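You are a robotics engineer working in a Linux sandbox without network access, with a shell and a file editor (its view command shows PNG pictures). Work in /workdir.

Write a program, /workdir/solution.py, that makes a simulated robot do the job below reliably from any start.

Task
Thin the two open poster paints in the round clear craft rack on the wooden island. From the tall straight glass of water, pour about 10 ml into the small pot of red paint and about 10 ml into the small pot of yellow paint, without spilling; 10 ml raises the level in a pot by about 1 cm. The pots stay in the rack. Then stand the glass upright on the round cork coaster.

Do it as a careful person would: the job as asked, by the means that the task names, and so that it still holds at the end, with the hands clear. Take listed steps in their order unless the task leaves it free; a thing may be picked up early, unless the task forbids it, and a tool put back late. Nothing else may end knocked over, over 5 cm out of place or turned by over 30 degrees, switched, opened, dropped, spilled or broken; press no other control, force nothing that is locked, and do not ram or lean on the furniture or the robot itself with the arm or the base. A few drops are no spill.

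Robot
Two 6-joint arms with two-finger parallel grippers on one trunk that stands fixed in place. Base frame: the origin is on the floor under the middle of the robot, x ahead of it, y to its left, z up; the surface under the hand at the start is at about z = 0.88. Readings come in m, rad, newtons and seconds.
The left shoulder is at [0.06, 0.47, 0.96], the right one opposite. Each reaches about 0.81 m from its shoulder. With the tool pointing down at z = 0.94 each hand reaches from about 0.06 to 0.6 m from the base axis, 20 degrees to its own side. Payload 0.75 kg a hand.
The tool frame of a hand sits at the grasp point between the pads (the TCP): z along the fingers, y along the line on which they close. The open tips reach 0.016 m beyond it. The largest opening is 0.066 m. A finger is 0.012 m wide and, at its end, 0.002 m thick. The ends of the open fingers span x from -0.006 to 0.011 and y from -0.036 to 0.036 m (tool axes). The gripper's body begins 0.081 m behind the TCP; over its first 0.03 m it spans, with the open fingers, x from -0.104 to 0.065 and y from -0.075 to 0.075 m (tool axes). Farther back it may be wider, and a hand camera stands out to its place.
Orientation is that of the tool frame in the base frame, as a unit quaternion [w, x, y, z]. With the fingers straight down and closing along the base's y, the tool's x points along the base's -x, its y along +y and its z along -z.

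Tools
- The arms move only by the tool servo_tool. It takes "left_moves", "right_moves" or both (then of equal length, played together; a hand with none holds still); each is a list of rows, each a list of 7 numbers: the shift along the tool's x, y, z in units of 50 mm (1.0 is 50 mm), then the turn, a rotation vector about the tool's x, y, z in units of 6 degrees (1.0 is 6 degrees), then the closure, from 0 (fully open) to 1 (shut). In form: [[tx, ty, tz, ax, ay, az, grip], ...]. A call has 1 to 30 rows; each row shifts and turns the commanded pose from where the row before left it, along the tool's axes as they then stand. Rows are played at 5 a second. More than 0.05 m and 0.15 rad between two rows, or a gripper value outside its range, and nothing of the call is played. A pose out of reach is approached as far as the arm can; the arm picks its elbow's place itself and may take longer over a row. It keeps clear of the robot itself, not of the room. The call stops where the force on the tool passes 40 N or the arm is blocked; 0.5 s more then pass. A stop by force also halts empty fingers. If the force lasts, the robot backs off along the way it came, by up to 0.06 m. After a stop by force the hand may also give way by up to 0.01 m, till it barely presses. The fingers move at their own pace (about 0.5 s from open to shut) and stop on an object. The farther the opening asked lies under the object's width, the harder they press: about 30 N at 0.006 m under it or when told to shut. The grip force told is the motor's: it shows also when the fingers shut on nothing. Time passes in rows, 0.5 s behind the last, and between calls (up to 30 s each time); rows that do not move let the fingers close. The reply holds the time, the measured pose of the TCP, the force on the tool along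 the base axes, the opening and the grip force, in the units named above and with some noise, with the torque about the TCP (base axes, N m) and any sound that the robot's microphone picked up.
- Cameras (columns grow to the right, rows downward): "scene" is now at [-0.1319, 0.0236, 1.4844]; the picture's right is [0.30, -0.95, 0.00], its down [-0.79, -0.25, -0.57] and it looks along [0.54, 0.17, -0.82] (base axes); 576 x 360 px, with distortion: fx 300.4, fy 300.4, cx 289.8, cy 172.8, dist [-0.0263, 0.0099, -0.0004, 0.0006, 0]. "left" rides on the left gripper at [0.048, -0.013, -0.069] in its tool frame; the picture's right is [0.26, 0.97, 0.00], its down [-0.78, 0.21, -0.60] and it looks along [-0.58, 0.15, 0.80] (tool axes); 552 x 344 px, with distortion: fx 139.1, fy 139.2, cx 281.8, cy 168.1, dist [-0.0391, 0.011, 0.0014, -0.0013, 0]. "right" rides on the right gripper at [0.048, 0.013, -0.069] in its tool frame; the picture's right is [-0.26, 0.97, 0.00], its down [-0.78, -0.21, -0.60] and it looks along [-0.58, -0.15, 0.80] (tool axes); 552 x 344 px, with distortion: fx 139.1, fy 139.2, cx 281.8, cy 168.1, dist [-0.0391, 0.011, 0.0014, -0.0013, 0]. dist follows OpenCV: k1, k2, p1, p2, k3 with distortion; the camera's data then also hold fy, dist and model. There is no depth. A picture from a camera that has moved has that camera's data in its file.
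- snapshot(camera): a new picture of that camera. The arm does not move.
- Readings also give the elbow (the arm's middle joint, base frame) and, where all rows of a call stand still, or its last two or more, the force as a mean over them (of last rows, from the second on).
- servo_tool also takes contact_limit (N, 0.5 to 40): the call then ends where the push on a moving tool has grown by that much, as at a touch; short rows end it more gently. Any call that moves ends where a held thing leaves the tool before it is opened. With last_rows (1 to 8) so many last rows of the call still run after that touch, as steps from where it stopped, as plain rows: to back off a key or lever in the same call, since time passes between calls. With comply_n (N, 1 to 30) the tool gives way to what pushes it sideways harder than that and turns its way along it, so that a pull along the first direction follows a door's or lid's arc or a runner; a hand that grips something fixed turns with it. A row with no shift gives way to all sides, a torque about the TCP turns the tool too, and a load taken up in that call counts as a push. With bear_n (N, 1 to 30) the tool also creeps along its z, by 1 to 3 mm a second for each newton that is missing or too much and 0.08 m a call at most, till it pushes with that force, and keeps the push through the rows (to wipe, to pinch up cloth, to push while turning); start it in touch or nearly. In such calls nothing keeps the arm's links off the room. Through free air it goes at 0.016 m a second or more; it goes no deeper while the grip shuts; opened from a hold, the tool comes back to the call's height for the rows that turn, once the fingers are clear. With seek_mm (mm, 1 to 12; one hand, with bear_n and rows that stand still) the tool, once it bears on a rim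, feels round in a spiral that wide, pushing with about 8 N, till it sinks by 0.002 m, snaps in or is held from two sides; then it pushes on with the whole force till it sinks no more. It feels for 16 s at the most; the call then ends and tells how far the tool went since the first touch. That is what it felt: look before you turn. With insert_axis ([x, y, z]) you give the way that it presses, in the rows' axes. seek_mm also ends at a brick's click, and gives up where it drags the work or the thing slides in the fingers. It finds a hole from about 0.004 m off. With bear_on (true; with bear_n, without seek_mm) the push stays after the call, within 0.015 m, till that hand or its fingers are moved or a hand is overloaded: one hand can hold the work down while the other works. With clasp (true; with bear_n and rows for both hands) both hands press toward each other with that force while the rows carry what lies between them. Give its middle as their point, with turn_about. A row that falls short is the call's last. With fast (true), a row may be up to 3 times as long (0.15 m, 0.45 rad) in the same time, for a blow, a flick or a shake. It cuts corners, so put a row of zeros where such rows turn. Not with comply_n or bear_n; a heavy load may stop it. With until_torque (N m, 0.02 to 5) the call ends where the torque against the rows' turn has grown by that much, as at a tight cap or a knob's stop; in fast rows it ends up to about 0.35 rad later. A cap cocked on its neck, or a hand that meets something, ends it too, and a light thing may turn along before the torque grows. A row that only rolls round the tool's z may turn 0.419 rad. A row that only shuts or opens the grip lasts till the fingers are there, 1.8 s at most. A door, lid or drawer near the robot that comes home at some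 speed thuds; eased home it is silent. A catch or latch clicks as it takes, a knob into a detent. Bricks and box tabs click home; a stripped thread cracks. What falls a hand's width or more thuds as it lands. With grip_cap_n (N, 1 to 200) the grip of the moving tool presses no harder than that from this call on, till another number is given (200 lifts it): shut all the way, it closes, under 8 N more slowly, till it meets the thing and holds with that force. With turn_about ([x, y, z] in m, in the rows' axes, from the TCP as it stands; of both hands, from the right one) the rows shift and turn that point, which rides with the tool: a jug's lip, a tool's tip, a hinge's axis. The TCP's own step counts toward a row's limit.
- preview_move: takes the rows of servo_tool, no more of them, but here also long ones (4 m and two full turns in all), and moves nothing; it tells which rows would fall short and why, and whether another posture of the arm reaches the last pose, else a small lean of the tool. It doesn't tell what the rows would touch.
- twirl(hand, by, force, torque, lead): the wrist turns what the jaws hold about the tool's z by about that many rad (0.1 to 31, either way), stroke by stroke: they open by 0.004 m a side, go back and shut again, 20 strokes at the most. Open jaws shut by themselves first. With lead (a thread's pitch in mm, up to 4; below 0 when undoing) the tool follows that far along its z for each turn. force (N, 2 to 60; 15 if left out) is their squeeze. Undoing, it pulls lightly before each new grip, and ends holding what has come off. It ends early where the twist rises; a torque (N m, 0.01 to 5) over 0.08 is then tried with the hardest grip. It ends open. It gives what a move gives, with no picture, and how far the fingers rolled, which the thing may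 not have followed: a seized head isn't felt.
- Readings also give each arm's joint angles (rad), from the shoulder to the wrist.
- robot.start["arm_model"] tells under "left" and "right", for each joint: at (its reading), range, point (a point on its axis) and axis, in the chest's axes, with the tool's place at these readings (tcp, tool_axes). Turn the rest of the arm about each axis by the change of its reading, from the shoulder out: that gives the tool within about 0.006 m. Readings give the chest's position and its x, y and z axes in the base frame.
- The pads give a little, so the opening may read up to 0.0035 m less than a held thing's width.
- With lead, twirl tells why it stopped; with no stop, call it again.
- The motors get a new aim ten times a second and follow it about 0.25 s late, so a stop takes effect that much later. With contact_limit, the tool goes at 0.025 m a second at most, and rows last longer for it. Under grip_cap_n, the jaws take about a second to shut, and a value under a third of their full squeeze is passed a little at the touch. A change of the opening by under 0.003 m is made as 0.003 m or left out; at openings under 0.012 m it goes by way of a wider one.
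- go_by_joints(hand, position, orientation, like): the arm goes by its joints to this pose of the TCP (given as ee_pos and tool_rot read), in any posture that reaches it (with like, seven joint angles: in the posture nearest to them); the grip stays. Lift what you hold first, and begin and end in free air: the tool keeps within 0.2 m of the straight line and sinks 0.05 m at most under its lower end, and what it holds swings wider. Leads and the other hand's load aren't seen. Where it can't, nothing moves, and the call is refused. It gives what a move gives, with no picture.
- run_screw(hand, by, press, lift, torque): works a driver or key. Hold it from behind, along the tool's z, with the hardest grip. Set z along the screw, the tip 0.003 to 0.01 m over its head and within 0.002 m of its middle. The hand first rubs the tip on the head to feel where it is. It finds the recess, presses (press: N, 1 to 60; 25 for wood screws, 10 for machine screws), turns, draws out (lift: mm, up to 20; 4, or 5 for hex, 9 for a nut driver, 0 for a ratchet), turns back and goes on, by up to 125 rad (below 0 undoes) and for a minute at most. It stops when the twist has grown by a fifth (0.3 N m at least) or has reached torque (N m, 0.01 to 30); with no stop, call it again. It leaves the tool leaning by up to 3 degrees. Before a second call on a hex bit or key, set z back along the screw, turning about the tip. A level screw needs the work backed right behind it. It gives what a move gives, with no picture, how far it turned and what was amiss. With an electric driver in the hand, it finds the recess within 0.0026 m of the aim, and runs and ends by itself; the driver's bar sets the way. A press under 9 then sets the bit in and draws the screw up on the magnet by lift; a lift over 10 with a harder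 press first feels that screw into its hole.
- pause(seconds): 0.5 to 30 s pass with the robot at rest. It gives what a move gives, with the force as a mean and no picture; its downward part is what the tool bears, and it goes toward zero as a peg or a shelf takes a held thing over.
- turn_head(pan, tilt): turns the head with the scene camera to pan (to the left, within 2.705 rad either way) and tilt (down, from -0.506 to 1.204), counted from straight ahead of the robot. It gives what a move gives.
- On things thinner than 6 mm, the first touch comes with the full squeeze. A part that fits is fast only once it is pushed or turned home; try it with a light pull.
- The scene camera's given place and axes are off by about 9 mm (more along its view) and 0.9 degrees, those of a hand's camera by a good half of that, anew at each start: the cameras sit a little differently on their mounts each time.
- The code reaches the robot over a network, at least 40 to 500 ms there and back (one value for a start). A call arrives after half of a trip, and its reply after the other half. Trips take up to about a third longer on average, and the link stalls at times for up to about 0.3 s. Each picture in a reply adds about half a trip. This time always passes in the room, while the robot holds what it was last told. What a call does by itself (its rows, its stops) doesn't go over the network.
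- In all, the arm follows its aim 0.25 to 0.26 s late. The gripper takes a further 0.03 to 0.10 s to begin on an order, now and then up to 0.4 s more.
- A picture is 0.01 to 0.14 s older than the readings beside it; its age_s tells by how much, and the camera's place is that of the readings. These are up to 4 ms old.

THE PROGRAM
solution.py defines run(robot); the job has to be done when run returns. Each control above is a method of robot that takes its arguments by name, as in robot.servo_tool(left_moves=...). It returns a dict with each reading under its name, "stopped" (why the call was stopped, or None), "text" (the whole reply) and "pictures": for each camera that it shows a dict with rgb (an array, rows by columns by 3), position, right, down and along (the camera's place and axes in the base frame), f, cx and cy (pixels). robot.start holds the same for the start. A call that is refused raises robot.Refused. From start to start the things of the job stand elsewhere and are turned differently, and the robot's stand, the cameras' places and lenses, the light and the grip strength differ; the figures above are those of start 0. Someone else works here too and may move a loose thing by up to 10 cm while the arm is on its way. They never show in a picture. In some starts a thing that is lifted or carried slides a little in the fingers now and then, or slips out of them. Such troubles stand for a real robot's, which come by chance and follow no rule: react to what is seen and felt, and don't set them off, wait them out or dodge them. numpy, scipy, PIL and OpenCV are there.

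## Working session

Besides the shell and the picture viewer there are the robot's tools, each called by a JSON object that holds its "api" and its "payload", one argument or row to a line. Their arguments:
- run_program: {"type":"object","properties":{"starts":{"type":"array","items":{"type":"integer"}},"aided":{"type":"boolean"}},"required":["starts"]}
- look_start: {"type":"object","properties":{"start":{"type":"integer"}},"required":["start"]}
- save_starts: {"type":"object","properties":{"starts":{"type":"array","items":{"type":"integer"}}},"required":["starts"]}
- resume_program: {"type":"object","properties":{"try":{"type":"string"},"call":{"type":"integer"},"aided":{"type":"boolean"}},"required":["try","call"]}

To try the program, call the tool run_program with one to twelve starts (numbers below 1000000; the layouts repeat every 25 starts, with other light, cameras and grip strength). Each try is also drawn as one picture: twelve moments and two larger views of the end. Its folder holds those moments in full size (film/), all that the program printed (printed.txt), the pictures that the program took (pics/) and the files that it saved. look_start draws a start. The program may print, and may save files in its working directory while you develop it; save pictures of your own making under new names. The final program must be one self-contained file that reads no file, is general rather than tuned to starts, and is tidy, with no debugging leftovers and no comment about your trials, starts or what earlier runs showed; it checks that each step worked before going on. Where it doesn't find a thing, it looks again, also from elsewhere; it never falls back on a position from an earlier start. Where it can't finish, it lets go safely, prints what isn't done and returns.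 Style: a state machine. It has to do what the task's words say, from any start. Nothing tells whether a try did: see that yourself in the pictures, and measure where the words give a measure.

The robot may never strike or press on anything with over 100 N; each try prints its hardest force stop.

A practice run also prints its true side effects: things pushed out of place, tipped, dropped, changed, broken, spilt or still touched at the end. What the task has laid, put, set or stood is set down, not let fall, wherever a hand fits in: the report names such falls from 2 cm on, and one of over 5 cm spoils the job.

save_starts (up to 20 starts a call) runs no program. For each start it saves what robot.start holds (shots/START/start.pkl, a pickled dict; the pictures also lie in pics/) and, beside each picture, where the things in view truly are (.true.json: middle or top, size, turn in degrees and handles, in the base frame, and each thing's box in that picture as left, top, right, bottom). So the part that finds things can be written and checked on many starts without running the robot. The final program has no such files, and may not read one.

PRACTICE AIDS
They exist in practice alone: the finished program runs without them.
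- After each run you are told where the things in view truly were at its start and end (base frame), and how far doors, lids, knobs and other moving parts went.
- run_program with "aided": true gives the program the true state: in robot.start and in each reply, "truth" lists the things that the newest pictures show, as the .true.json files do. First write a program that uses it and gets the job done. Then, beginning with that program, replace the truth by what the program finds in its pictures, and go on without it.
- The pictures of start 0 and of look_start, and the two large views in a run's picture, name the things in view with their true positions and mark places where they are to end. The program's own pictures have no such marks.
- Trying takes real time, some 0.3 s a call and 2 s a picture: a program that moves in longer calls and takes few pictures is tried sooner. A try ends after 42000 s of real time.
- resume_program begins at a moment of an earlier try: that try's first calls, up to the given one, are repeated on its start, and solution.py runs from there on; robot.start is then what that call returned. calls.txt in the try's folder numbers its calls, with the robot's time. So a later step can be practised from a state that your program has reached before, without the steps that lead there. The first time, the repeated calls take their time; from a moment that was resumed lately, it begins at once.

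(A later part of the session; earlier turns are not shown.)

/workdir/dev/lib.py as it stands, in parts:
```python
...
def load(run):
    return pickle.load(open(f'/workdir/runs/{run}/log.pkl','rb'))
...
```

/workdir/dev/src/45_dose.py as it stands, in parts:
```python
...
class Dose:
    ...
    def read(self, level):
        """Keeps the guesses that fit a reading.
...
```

```bash
cd /workdir/dev; sed -n 222,275p src/60_job.py; cat pour_wet.txt; cat src/45_dose.py
```

```text
                break
            arm.glide(arm.place + 0.03 * UP, arm.axes)
        spot, score = find_coaster_below(self.let_go(stance), world.glass, 0.06)
        note("placed", (spot - world.glass) * 1e3, score)
        if score < CORK_SEEN or norm(spot - world.glass) > 0.016:
            raise Trouble("the glass does not stand on the coaster's middle")
        self.on_coaster = True
        return self.finish

    def recover(self):
        """Backs away from whatever went wrong and starts again from a fresh look."""
        self.back_away()
        if self.hold is None:
            return self.survey
        self.check_hold()
        return self.survey if self.stale else self.choose

    def give_up(self):
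        """Stands the glass on the table, if it is still held."""
        for _ in range(3):
            try:
                self.back_away()
                if self.hold is not None:
                    self.set_on_table(self.arm.hand)
                break
            except self.mishaps as trouble:
                print(f"give_up: {trouble}")
        return self.finish

    def finish(self):
        """Takes the hands away and tells what is not done."""
        for arm in self.arms.values():
            try:
                if self.hold is None or arm is not self.arm:
                    self.park(arm)
            except self.mishaps as trouble:
                print(f"finish: {trouble}")
        undone = [f"the {colour} paint has not got its 10 ml" for colour in ("red", "yellow")
                  if colour not in self.doses or not self.doses[colour].enough()]
        undone += [] if self.on_coaster else ["the glass is not on the coaster"]
        print("Not done: " + "; ".join(undone) if undone else "Both paints are thinned; the glass is on the coaster.")

    # ------------------------------------------------------------ choices

    def hold_serves(self):
        return (fit_to_pour if self.to_thin else fit_to_carry)(self.hold)

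    def pourer(self, colour):
        """The hand for a pot: the right one, which also reaches the coaster, unless the left does far better."""
        if colour not in self.pourers:
            scores = {hand: max((way.score for way in plan_pours(self.world, hand, USUAL_HOLD, colour)), default=-1)
                      for hand in SIDE}
            note("pourer", colour, scores)
            if max(scores.values()) == -1:
    def read_level(self):
        """With the glass rolled back, reads how much water the pot has got and decides whether it needs more."""
        colour, hold = self.to_thin[0], self.hold
        dose = self.doses.get(colour)
        view = self.past_glass(self.check_hold())
        if not slid(hold, self.hold):
            self.hold = hold
        elif dose:
            dose.unsettle(DEG)
        self.mouth, _, seen = fit_pot(view, colour, self.mouth, self.pot_up)
        note("gauge", self.mouth * 1e3, self.pot_up[:2] / DEG, seen)
        level = read_wall(view, self.mouth, self.pot_up)
        if seen < POT_KEPT or level is None or dose is None and (level.depth or 0) < 0.007:
            raise Trouble(f"the level in the {colour} pot does not show")
        dose = self.doses.setdefault(colour, Dose(level))
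        dose.read(level)
        note("cycle", colour, dose.peak / DEG, (level.depth or 0) * 1e3, dose.amounts.std(), level.shade, dose.given(), dose.onset.mean() / DEG, tilt_of(self.hold, self.arm.axes, self.pot_up) / DEG, self.lip_miss(self.mouth) * 1e3)
        if dose.over():
            self.rise()
            return self.choose
        return self.pour

    def pour(self):
        """Tips one portion into the pot, first bringing the lip back over it if the arm sagged or the glass slid."""
        arm, colour = self.arm, self.to_thin[0]
        dose, miss = self.doses[colour], self.lip_miss(self.mouth)
        if norm(miss) > 0.01 or not fit_to_pour(self.hold):
            raise Trouble(f"the lip is no longer over the {colour} pot")
        if norm(miss[:2]) > 0.003 or not -0.003 < miss[2] < 0.004:
            arm.settle(arm.place - miss, arm.axes, tries=2)
            arm.relax()
            dose.unsettle(0.3 * DEG)
        arm.roll(roll_for(self.hold, arm.aimed_axes(), dose.tip(dose.next_peak()), self.pot_up))
        return self.read_level
# ---------------------------------------------------------------- dosing, in millilitres and millimetres

DOSE, MOST_DOSE, LEAST_PORTION, MOST_PORTION = 10.0, 11.0, 1.2, 3.0
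ML_PER_MM, TILT_PER_ML = 1.05, 0.14 * DEG
REST_TILT, LAST_PEAK = 66.5 * DEG, 86 * DEG
STEP_WHEN_DRY, STEP_WHEN_HIDDEN = 1.8 * DEG, 0.6 * DEG
GUESSES = 8000


def bell(x, width):
    return np.exp(-0.5 * (x / width) ** 2) / (2.5 * width)


def edge_fit(depth, room, spread, lost_at):
    """How well a reading of the dark band's end fits a liquid that stands `room` under the mouth.

    Once the pot's neck hides the liquid's edge a false one shows, and from a room of `lost_at` on none at all.
    """
    lost = np.interp(room, [lost_at - 1, lost_at + 1], [0.85, 0.005])
    if depth is None:
        return lost
    true, false = bell(1e3 * depth - room, spread), bell(1e3 * depth - np.maximum(room + 1.5, 4.4), 1.4)
    return (1 - lost) * (true + np.interp(room, [2.5, 5.5], [0.95, 0.05]) * (false - true)) + 0.003


class Dose:
    """How much water a pot has got, and how far to tip the glass for the next portion.

    A trickle scatters in drops, so the water goes in short gushes: the glass is tipped to a peak
    and straight back. A gush grows with how far the peak lies beyond the tilt at which the glass
    begins to run. That tilt is unknown, and the pot's neck hides the last third of the rise, so
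    many guesses are carried along and those that fit the pictures are kept (a particle filter).
    """

    def __init__(self, dry):
        self.dry, self.peak, self.rng = dry, 70.5 * DEG, np.random.default_rng(0)
        self.span = 2.7 * DEG * np.exp(self.noise(0.3))
        self.onset = (78 + self.noise(3.2)) * DEG - self.span
        self.shade_gone_at = 11.9 + self.noise(0.7)
        self.amounts = np.zeros(GUESSES)

    def noise(self, width):
        return width * self.rng.normal(size=GUESSES)

    def given(self):
        return self.amounts.mean()

    def enough(self):
        return self.given() > DOSE - LEAST_PORTION

    def over(self):
        return self.enough() or self.peak > LAST_PEAK

    def portions(self, peak):
        """What a peak gives, by each of the guesses and with the scatter from one gush to the next."""
        beyond = np.maximum(peak + self.noise(0.3 * DEG) - self.onset - TILT_PER_ML * self.amounts, 0)
        return 2.3 * (beyond / self.span) ** 1.8 * np.exp(self.noise(0.2))

    def unsettle(self, angle):
        """The glass has been moved, so its tilt is known less well than before."""
        self.onset = self.onset + self.noise(angle)

    def read(self, level):
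        """Keeps the guesses that fit a reading.

        Clouded water hides the wall up to the level. Clear water looks lighter than the bare paint
        did, a thin layer of it reads too high, and the wall shows through it and pales only by degrees.
        """
        amounts, dry = self.amounts, self.dry
        room = 1e3 * dry.depth - amounts / ML_PER_MM
        bent = np.interp(amounts, [0, 0.3, 5], [0, -0.35, 0.3])
        seen_through = (0.07 + 0.9 * dry.shade) * np.clip((self.shade_gone_at - amounts) / 7, 0, 1)
        clear = edge_fit(level.depth, room + bent, np.where(amounts < 0.1, 0.3, 0.6), -1.0)
        clear = clear * (bell(level.shade - seen_through, 0.035 + 0.07 * seen_through) + 0.05)
        clouded = edge_fit(level.depth, room - 0.2, 0.5, 1.9)
        clouded = clouded * (bell(level.shade - 0.075 * np.maximum(room - 3, 0), 0.04) + 0.05)
        clearness = np.interp(level.surface - dry.surface + 2 * level.unevenness, [0.12, 0.22], [0.01, 0.99])
        fit = clouded + clearness * (clear - clouded)
        kept = self.rng.choice(GUESSES, GUESSES, p=fit / fit.sum())
        self.span, self.onset, self.shade_gone_at, self.amounts = (
            guesses[kept] for guesses in (self.span, self.onset, self.shade_gone_at, amounts))

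    def next_peak(self):
        """The greatest tilt that is unlikely to overfill the pot. Each gush loses a few drops, so none is made tiny."""
        wanted = min(DOSE - self.given(), MOST_PORTION)
        highest = self.peak + np.interp(self.given(), [0.5, 6], [STEP_WHEN_DRY, STEP_WHEN_HIDDEN])
        for peak in np.arange(highest, REST_TILT + DEG, -0.1 * DEG):
            portions = self.portions(peak)
            safe = np.percentile(self.amounts + portions, 95) < MOST_DOSE
            if portions.mean() < (wanted if safe else LEAST_PORTION):
                break
        return peak

    def tip(self, peak):
        """Counts the gush of a peak, and returns the tilts that make it, one for each row."""
        self.peak = peak
        self.unsettle(np.where(self.rng.random(GUESSES) < 0.04, 1.2, 0.2) * DEG)
        self.amounts = self.amounts + self.portions(peak)
        return np.r_[np.arange(peak, REST_TILT, -2.1 * DEG)[::-1], np.arange(peak, REST_TILT, -6 * DEG), REST_TILT]
```

```bash
cd /workdir/dev; cat src/20_kin.py src/50_arm.py; cat ../runs/035_start216/printed.txt; ls ../runs/035_start216; tail -60 ../runs/035_start216/calls.txt | cut -c1-200
```

```text
# ---------------------------------------------------------------- kinematics

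SIDE = {"right": 1.0, "left": -1.0}
JOINT_LOW = np.array([-3.05, -1.81, 0.035, -3.05, -1.83, -3.05])
JOINT_HIGH = np.array([3.05, 1.22, 3.10, 3.05, 2.19, 3.05])
UPPER_ARM, ELBOW_BEND, FOREARM, HAND = 0.3058, 0.1958, 0.3, 0.1997
SPARE_REACH = 0.038  # A straighter elbow makes the joints' friction read as a large force.
MOST_OUTREACH = 0.685
PARKED = np.array([0.0, -0.2, 1.15, 0.0, 1.9, 0.0])


def shoulder(hand):
    return np.array([0.06, -0.47 * SIDE[hand], 0.96])


def forward(hand, q):
    """Place and axes of the tool, and places of the wrist and the elbow, for joint angles q."""
    side = SIDE[hand]
    q1, q2, q3, q4, q5, q6 = np.moveaxis(np.asarray(q, float), -1, 0)
    base = about(2, side * q1)
    elbow = shoulder(hand) + UPPER_ARM * (base @ about(1, q2 + ELBOW_BEND))[..., 2]
    forearm = base @ about(1, q2 + q3)
    wrist = elbow + FOREARM * forearm[..., 2]
    axes = forearm @ about(2, side * q4) @ about(1, q5) @ about(2, side * q6)
    return wrist + HAND * axes[..., 2], axes, wrist, elbow


def inverse(hand, place, axes, flip):
    """Joint angles for a tool pose with the wrist bent to the side `flip`, and the reach left over."""
    side = SIDE[hand]
    v = place - HAND * axes[..., 2] - shoulder(hand)
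    reach = norm(v)
    bend = np.arccos(np.clip((reach ** 2 - UPPER_ARM ** 2 - FOREARM ** 2) / (2 * UPPER_ARM * FOREARM), -1, 1))
    swing = np.arctan2(v[..., 1], v[..., 0])
    lead = np.arctan2(FOREARM * np.sin(bend), UPPER_ARM + FOREARM * np.cos(bend))
    q2 = np.arctan2(norm(v[..., :2]), v[..., 2]) - lead - ELBOW_BEND
    q3 = bend + ELBOW_BEND
    m = np.swapaxes(about(2, swing) @ about(1, q2 + q3), -1, -2) @ axes
    q4 = np.arctan2(flip * m[..., 1, 2], flip * m[..., 0, 2])
    q5 = flip * np.arccos(np.clip(m[..., 2, 2], -1, 1))
    q6 = np.arctan2(flip * m[..., 2, 1], -flip * m[..., 2, 0])
    return np.stack([side * swing, q2, q3, side * q4, q5, side * q6], -1), UPPER_ARM + FOREARM - reach


def outreach(q):
    """How far out from the shoulder the elbow and the tool are, which is what loads the shoulder."""
    q2, q3, q4, q5 = np.moveaxis(q, -1, 0)[1:5]
    elbow = UPPER_ARM * np.sin(q2 + ELBOW_BEND)
    hand = np.sin(q2 + q3) * np.cos(q5) + np.cos(q2 + q3) * np.sin(q5) * np.cos(q4)
    return elbow, elbow + FOREARM * np.sin(q2 + q3) + HAND * hand


def handy(q, spare):
    """Whether a posture leaves room for corrections: off the joint stops, the wrist bent, the elbow not straight."""
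    inside = ((q > JOINT_LOW + 0.15) & (q < JOINT_HIGH - 0.15)).all(-1)
    return inside & (np.abs(q[..., 4]) > 0.28) & (spare > SPARE_REACH) & (outreach(q)[1] < MOST_OUTREACH)


def drawn_in(hand, place, axes):
    """A tool place, moved level towards the shoulder as far as it takes to keep the elbow bent."""
    v = place - HAND * axes[..., 2] - shoulder(hand)
    allowed = np.sqrt(np.maximum((UPPER_ARM + FOREARM - SPARE_REACH - 0.001) ** 2 - v[..., 2] ** 2, 0))
    return place - unit(across(v, UP)) * np.maximum(norm(v[..., :2]) - allowed, 0)[..., None]


def side_grip_axes(azimuth, pitch):
    """Tool axes with the fingers towards an azimuth, pitched down, and the camera above them."""
    return about(2, azimuth) @ about(1, np.pi / 2 + pitch) @ about(2, np.pi)


# ---------------------------------------------------------------- moving an arm

TOUCH_FORCE = 6.5  # Newtons upward: more than the joints' friction alone makes of the reading.


class Arm:
    """One arm with its camera.

    The joints are soft and stick: each stays anywhere in a band round its aim and is dragged
    along by the band's edge. Aims are set off by these bands, and the readings correct them.
    """

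    def __init__(self, robot, hand):
        self.robot, self.hand = robot, hand
        self.grip, self.drift = 0.0, np.zeros(6)
        self.read(robot.start)
        self.aim = self.q
        seen = View(robot.start["pictures"][hand])
        self.mount = View(seen.picture, (seen.place - self.place) @ self.axes, seen.axes @ self.axes)
        self.fingers, self.calibrated = None, False

    def read(self, reply):
        self.q = np.delete(np.array(reply[self.hand + "_joint angles"], float), 2)
        self.place, self.axes = forward(self.hand, self.q)[:2]
        self.gap = reply[self.hand + "_finger_gap"]
        self.borne = reply[self.hand + "_ft_force"][2] > TOUCH_FORCE

    def band(self, q):
        """Middle and half width of each joint's band. The shoulder's grow with its load."""
        elbow, tool = outreach(q)
        middle, half = np.zeros(q.shape) + self.drift, np.zeros(q.shape) + [0.0035, 0.007, 0.0065, 0.004, 0.004, 0.005]
        middle[..., 1] += 0.04 * elbow + (0.022 + 0.018 * self.grip) * tool - 0.009
        half[..., 1] += 0.017 * elbow + (0.014 + 0.005 * self.grip) * tool
        return middle, half

    def solve(self, place, axes):
        """The posture for a tool pose that is nearest to the present one."""
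        postures = [inverse(self.hand, place, axes, flip)[0] for flip in (1, -1)]
        postures = [self.q + (q - self.q + np.pi) % (2 * np.pi) - np.pi for q in postures]
        return min(postures, key=lambda q: np.abs(q - self.q).sum())

    def play(self, aims):
        """Sends up to 30 aims as rows of the servo tool."""
        before = self.q
        places, axes = forward(self.hand, np.vstack([self.aim, aims]))[:2]
        shifts = np.einsum("nji,nj->ni", axes[:-1], np.diff(places, axis=0))
        turns = turn_vector(np.swapaxes(axes[:-1], 1, 2) @ axes[1:])
        rows = np.column_stack([shifts / 0.05, turns / (6 * DEG), np.full(len(aims), self.grip)])
        reply = self.robot.servo_tool(**{self.hand + "_moves": rows.tolist()})
        self.read(reply)
        self.aim = self.solve(places[-1], axes[-1])
        note("play", self.hand, len(aims), self.q, (self.q - self.aim) * 1e3, self.gap, reply["stopped"])
        if reply["stopped"]:
            self.aim, self.drift = self.q, np.zeros(6)
            raise Trouble(f"the {self.hand} arm was stopped: {reply['stopped']}")
        middle, half = self.band(self.q)
        place, axes = forward(self.hand, self.aim + middle)[:2]
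        astray = norm(self.place - place) > 0.06 or norm(turn_vector(self.axes.T @ axes)) > 0.2
        if astray or "out of reach" in reply["text"]:
            self.aim = self.q - middle
            raise Trouble(f"the {self.hand} arm fell short of its aim")
        if not self.borne:
            off, moved = self.q - self.aim - middle, np.sign(self.q - before) * (np.abs(self.q - before) > 0.0025)
            unexplained = np.where(moved, off + moved * half, off - np.clip(off, -half, half))
            self.drift = np.clip(self.drift + unexplained, -0.06, 0.06)

    def follow(self, posture_at, pace):
        """Moves along a path given as a function of 0..1, starting and ending gently. Pace 1 is a brisk move.

        Joints that are to move first take up their play.
        """
        q = posture_at(np.linspace(0, 1, 21))
        if ((q[-1] < JOINT_LOW + 0.03) | (q[-1] > JOINT_HIGH - 0.03)).any():
            raise Trouble(f"the {self.hand} arm would run into a joint's stop")
        places, axes = forward(self.hand, q)[:2]
        need = max(norm(np.diff(places, axis=0)).max() / 0.03, np.abs(np.diff(q, axis=0)).max() / 0.13,
                   norm(turn_vector(np.swapaxes(axes[:-1], 1, 2) @ axes[1:])).max() / 0.11) * 20 * 1.5 / pace
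        pieces = int(need // 27) + 1
        s = np.linspace(0, 1, max(3, int(np.ceil(need / pieces))) + 1)[1:]
        for piece in range(pieces):
            path = posture_at((piece + s * s * (3 - 2 * s)) / pieces)
            (middle, half), way = self.band(path), path[-1] - self.q
            aims = np.where(np.abs(way) > 0.002, path - middle + np.sign(way) * half,
                            path - self.q + self.aim - middle + self.band(self.q)[0])
            first = min(int(norm(np.diff(forward(self.hand, np.stack([self.aim, aims[0]]))[0], axis=0))[0] / 0.03), 3)
            self.play(np.vstack([np.linspace(self.aim, aims[0], first + 2)[1:-1], aims]))

    def travel(self, route, pace=1.0):
        """Goes through postures on straight lines in joint space."""
        for goal in route:
            start = self.q
            self.follow(lambda s: start + np.outer(s, goal - start), pace)
            if np.abs(self.q - goal).max() > 0.4:
                raise Trouble(f"the {self.hand} wrist took another posture than planned")

    def glide(self, place, axes, pace=0.3):
        """Moves the tool to a pose on a straight line."""
        start, start_axes, rotation = self.place, self.axes, turn_vector(self.axes.T @ axes)
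        self.follow(lambda shares: np.array([self.solve(start + s * (place - start), start_axes @ turn(s * rotation))
                                             for s in shares]), pace)

    def settle(self, place, axes, tries=3, pace=0.3):
        """Glides to a pose and corrects what the joints leave over."""
        for _ in range(tries):
            if norm(self.place - place) < 0.0015 and norm(turn_vector(self.axes.T @ axes)) < 0.015:
                break
            self.glide(place, axes, pace)

    def aimed_axes(self):
        """The tool's axes as they would be if the last joint stood at its aim."""
        return forward(self.hand, np.r_[self.q[:5], self.aim[5]])[1]

    def roll(self, angles):
        """Turns the last joint alone through angles, one for each row, counted from its aim."""
        self.play(self.aim + np.outer(angles, [0, 0, 0, 0, 0, SIDE[self.hand]]))

    def relax(self):
        """Sets the aims to the middle of their bands, so that the joints do not creep."""
        self.play(np.r_[(self.q - self.band(self.q)[0])[:5], self.aim[5]][None])

    def set_grip(self, closure):
        self.grip = closure
        self.play(np.tile(self.aim, (4, 1)))

    def in_tool(self, view):
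        return View(view.picture, self.mount.place, self.mount.axes)

    def look(self):
        """A new picture of the hand's camera. The first one, with open fingers, corrects the camera's mount."""
        picture = self.robot.snapshot(camera=self.hand)["pictures"][self.hand]
        if not self.calibrated:
            self.mount, self.calibrated = fit_mount(View(picture, self.mount.place, self.mount.axes)), True
            self.fingers = finger_mask(self.mount)
            note("mount", self.hand, self.mount.place * 1e3)
        return View(picture, self.place + self.axes @ self.mount.place, self.mount.axes @ self.axes.T, self.fingers)


The red paint has got about 10.0 ml.
The yellow paint has got about 9.3 ml.
set_on_coaster: the place for the glass cannot be reached
set_on_coaster: the place for the glass cannot be reached
set_on_coaster: the place for the glass cannot be reached
set_on_coaster: the place for the glass cannot be reached
set_on_coaster: the place for the glass cannot be reached
set_on_coaster: the place for the glass cannot be reached
set_on_coaster: the place for the glass cannot be reached
set_on_coaster: the place for the glass cannot be reached
set_on_coaster: the place for the glass cannot be reached
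set_on_coaster: the place for the glass cannot be reached
set_on_coaster: the place for the glass cannot be reached
set_on_coaster: the place for the glass cannot be reached
set_on_coaster: the place for the glass cannot be reached
set_on_coaster: the place for the glass cannot be reached
set_on_coaster: the place for the glass cannot be reached
set_on_coaster: the place for the glass cannot be reached
set_on_coaster: the place for the glass cannot be reached
set_on_coaster: the place for the glass cannot be reached
set_on_coaster: the place for the glass cannot be reached
Not done: the glass is not on the coaster
calls.txt
film
film.png
pics
printed.txt
solution.py
193 348.8 s snapshot
194 352.0 s servo_tool
195 352.2 s snapshot
196 355.6 s servo_tool
197 355.9 s snapshot
198 357.9 s servo_tool
199 359.8 s servo_tool
200 362.9 s servo_tool
201 366.3 s servo_tool
202 370.1 s servo_tool
203 374.5 s servo_tool
204 374.7 s snapshot
205 378.4 s servo_tool
206 378.6 s snapshot
207 379.4 s snapshot
208 380.1 s snapshot
209 380.7 s snapshot
210 381.4 s snapshot
211 382.0 s snapshot
212 382.7 s snapshot
213 383.4 s snapshot
214 384.0 s snapshot
215 384.7 s snapshot
216 385.4 s snapshot
217 386.0 s snapshot
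218 386.7 s snapshot
219 387.3 s snapshot
220 388.0 s snapshot
221 388.6 s snapshot
222 389.3 s snapshot
223 389.9 s snapshot
224 390.6 s snapshot
225 399.5 s servo_tool
226 404.1 s servo_tool
227 408.5 s servo_tool
228 408.8 s snapshot
229 409.4 s snapshot
230 413.8 s servo_tool
231 415.2 s servo_tool
232 416.7 s servo_tool
233 418.1 s servo_tool
234 419.5 s servo_tool
235 420.9 s servo_tool
236 422.2 s servo_tool
237 423.2 s servo_tool
238 424.9 s servo_tool
239 425.1 s snapshot
240 426.9 s servo_tool
241 427.2 s snapshot
242 428.9 s servo_tool
243 429.2 s snapshot
244 430.9 s servo_tool
245 431.2 s snapshot
246 432.9 s servo_tool
247 433.2 s snapshot
248 437.1 s servo_tool
249 437.3 s snapshot
250 440.1 s servo_tool
251 444.9 s servo_tool
252 449.7 s servo_tool
```

```bash
cd /workdir/dev; ls ../runs/035_start216/pics | tr '\n' ' ' | head -c 5000; echo; cat farx.py; cat nopour.py; cat far.py; sed -n 275,320p src/60_job.py
```

```text
000_left.json 000_left.png 000_right.json 000_right.png 000_scene.json 000_scene.png 005_scene.json 005_scene.png 008_right.json 008_right.png 010_right.json 010_right.png 013_right.json 013_right.png 015_right.json 015_right.png 018_right.json 018_right.png 020_right.json 020_right.png 023_right.json 023_right.png 025_right.json 025_right.png 028_right.json 028_right.png 030_right.json 030_right.png 031_right.json 031_right.png 044_right.json 044_right.png 046_right.json 046_right.png 049_right.json 049_right.png 051_right.json 051_right.png 054_right.json 054_right.png 056_right.json 056_right.png 063_scene.json 063_scene.png 067_left.json 067_left.png 071_left.json 071_left.png 074_left.json 074_left.png 076_left.json 076_left.png 078_left.json 078_left.png 081_left.json 081_left.png 085_left.json 085_left.png 087_left.json 087_left.png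 090_left.json 090_left.png 093_left.json 093_left.png 095_left.json 095_left.png 098_left.json 098_left.png 101_left.json 101_left.png 103_left.json 103_left.png 105_left.json 105_left.png 108_left.json 108_left.png 111_left.json 111_left.png 113_left.json 113_left.png 115_left.json 115_left.png 118_left.json 118_left.png 120_left.json 120_left.png 122_left.json 122_left.png 125_left.json 125_left.png 127_left.json 127_left.png 129_left.json 129_left.png 135_left.json 135_left.png 136_left.json 136_left.png 149_left.json 149_left.png 151_left.json 151_left.png 153_left.json 153_left.png 155_left.json 155_left.png 157_left.json 157_left.png 160_left.json 160_left.png 166_scene.json 166_scene.png 169_right.json 169_right.png 173_right.json 173_right.png 175_right.json 175_right.png 177_right.json 177_right.png 179_right.json 179_right.png 183_right.json 183_right.png 185_right.json 185_right.png 187_right.json 187_right.png 189_right.json 189_right.png 192_right.json 192_right.png 194_right.json 194_right.png 196_right.json 196_right.png 198_right.json 198_right.png 201_right.json 201_right.png 205_right.json 205_right.png 207_right.json 207_right.png 209_right.json 209_right.png 211_right.json 211_right.png 213_right.json 213_right.png 215_right.json 215_right.png 218_right.json 218_right.png 220_right.json 220_right.png 222_right.json 222_right.png 224_right.json 224_right.png 226_right.json 226_right.png 229_right.json 229_right.png 231_right.json 231_right.png 233_right.json 233_right.png 241_right.json 241_right.png 243_right.json 243_right.png 244_right.json 244_right.png 245_right.json 245_right.png 246_right.json 246_right.png 247_right.json 247_right.png 248_right.json 248_right.png 249_right.json 249_right.png 250_right.json 250_right.png 251_right.json 251_right.png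 252_right.json 252_right.png 253_right.json 253_right.png 254_right.json 254_right.png 255_right.json 255_right.png 256_right.json 256_right.png 257_right.json 257_right.png 258_right.json 258_right.png 259_right.json 259_right.png 260_right.json 260_right.png 262_right.json 262_right.png 266_right.json 266_right.png 267_right.json 267_right.png 278_right.json 278_right.png 280_right.json 280_right.png 282_right.json 282_right.png 284_right.json 284_right.png 286_right.json 286_right.png 289_right.json 289_right.png 

_ss = Job.setting_stance
def _ss2(self, foot):
    s = _ss(self, foot); print("stance: foot %.3f from the shoulder, %d ways at the spot" % (norm((foot - shoulder(self.arm.hand))[:2]), len(plan_stances(self.world, self.arm.hand, self.hold, foot)))); return s
Job.setting_stance = _ss2

_init = Job.__init__
def _init2(self, robot):
    _init(self, robot); self.to_thin = []
Job.__init__ = _init2
exec(open('/workdir/dev/ld.py').read())
np.set_printoptions(precision=3)
for f in sorted(glob.glob('/workdir/runs/0[012]*/log.pkl')):
    try: L=pickle.load(open(f,'rb'))
    except Exception: continue
    rows=[]
    for e in L:
        if e[0]=='servo_tool':
            for h in SIDE:
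                if h+'_moves' in e[1]:
                    q=np.delete(np.array(e[2][h+'_joint angles']),2); o=outreach(q)[1]
                    if o>0.68 and 0.05<e[2][h+'_finger_gap']<0.063: rows.append((round(float(o),3),h[0],round(e[2][h+'_ee_pos'][2],3),e[2][h+'_ft_force'],(e[2]['stopped'] or '')[:60],'reach' in e[2]['text']))
    if rows: print(f.split('/')[-2],len(rows),max(rows),[r for r in rows if r[4] or r[5]][:2],flush=True)
            if max(scores.values()) == -1:
                self.stale = True
                raise Trouble(f"neither arm reaches the {colour} pot")
            left_holds = self.hold is not None and self.arm.hand == "left"
            scores["right"] += 0.003 if left_holds else 0.004
            self.pourers[colour] = max(SIDE, key=lambda hand: scores[hand] - 0.003 * self.setbacks[hand, colour])
        return self.pourers[colour]

    def stance_score(self, hand, foot, hold=USUAL_HOLD):
        return max((way.score for way in plan_stances(self.world, hand, hold, foot)), default=-1)

    def taking_stance(self):
        """The stance for taking the glass that leaves the wrist wound the right way for the pours to come."""
        arm = self.arm
        pours = [plan_pours(self.world, arm.hand, USUAL_HOLD, colour) for colour in self.to_thin
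                 if self.pourer(colour) == arm.hand]

        def worth(stance):
            total = stance.score - 0.001 * effort(arm.q, stance.before)
            for ways in pours:
                total += max((way.score - 0.002 * effort(stance.above, way.hover) for way in ways[:40]
                              if same_winding(stance.above, way.hover)), default=-0.03)
            return total

        stances = plan_stances(self.world, arm.hand, USUAL_HOLD, self.world.glass)
        if not stances:
            raise Trouble("the glass cannot be reached")
        note("stance", max(stances, key=worth))
        return max(stances, key=worth)

    def bare_place(self, taker):
        """A place on the table where the glass can be set down and then be taken by the hand `taker`.

        It lies near where the glass stood, well in from the table's edge and, since each arm has
        errors of its own, well within the other arm's reach: the more so if that arm has missed it before.
        """
        arm, world = self.arm, self.world
        home, spots = self.home + world.offset, self.bare + world.offset
        inland = spots[:, 0].min(initial=home[0] + 0.03) + 0.035
        clear = (spots[:, 0] < world.pivot[0] + 0.03) & (spots[:, 1] < world.pivot[1])
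        clear &= (norm((spots - world.pivot)[:, :2]) > RACK_RADIUS + 0.065) & (norm(spots - shoulder(taker)) < 0.71)
        if world.coaster is not None:
            clear &= norm((spots - world.coaster)[:, :2]) > COASTER_RADIUS + 0.06

        def worth(spot):
            outward = unit(across(spot - shoulder(taker), UP)) * (1 + self.setbacks[taker])
```

```bash
cd /workdir/dev; cat ld.py | head -30; cat > w216.py <<'EOF'
exec(open('/workdir/dev/ld.py').read())
import json
np.set_printoptions(precision=3, suppress=True)
R='/workdir/runs/035_start216/pics/'
def pic(n):
    d=json.load(open(R+n+'.json')); return d
d0=pic('000_right'); print(d0)
EOF
python w216.py; ls ../shots | head -50
```

```text
import sys,time,pickle,json,glob; sys.path.insert(0,'/workdir/dev')
for _f in sorted(glob.glob('/workdir/dev/src/[1-5]*.py')): exec(open(_f).read())
from layouts import layout
np.set_printoptions(precision=1,suppress=True,linewidth=200)
def loadpic(f):
    d=json.load(open(f.replace('.png','.json'))); d['rgb']=cv2.imread(f)[...,::-1].copy(); return d
def draw(view,sets,scale=2):
    im=cv2.resize(view.rgb[...,::-1],None,fx=scale,fy=scale,interpolation=cv2.INTER_CUBIC)
    for X,c in sets:
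        for u in view.project(np.atleast_2d(X)): cv2.circle(im,tuple(((u+0.5)*scale).astype(int)),1,c,-1)
    return im
def tile(ims,cols,out='/workdir/dev/s.png'):
    ims=list(ims)
    while len(ims)%cols: ims.append(ims[0]*0)
    cv2.imwrite(out,np.vstack([np.hstack(ims[i:i+cols]) for i in range(0,len(ims),cols)]))
def note(*a): pass
{'position': [0.2537, -0.1734, 1.2211], 'right': [0.2574, 0.9663, -0.0096], 'down': [0.7792, -0.2016, 0.5936], 'along': [0.5716, -0.1602, -0.8047], 'f': 139.1, 'cx': 281.8, 'cy': 168.1, 'fy': 139.2, 'dist': [-0.0391, 0.011, 0.0014, -0.0013, 0], 'model': 'radial', 'age_s': 0.047}
0
1
10
11
12
13
14
15
16
17
18
19
2
20
21
22
23
24
3
4
5
6
7
8
9
```

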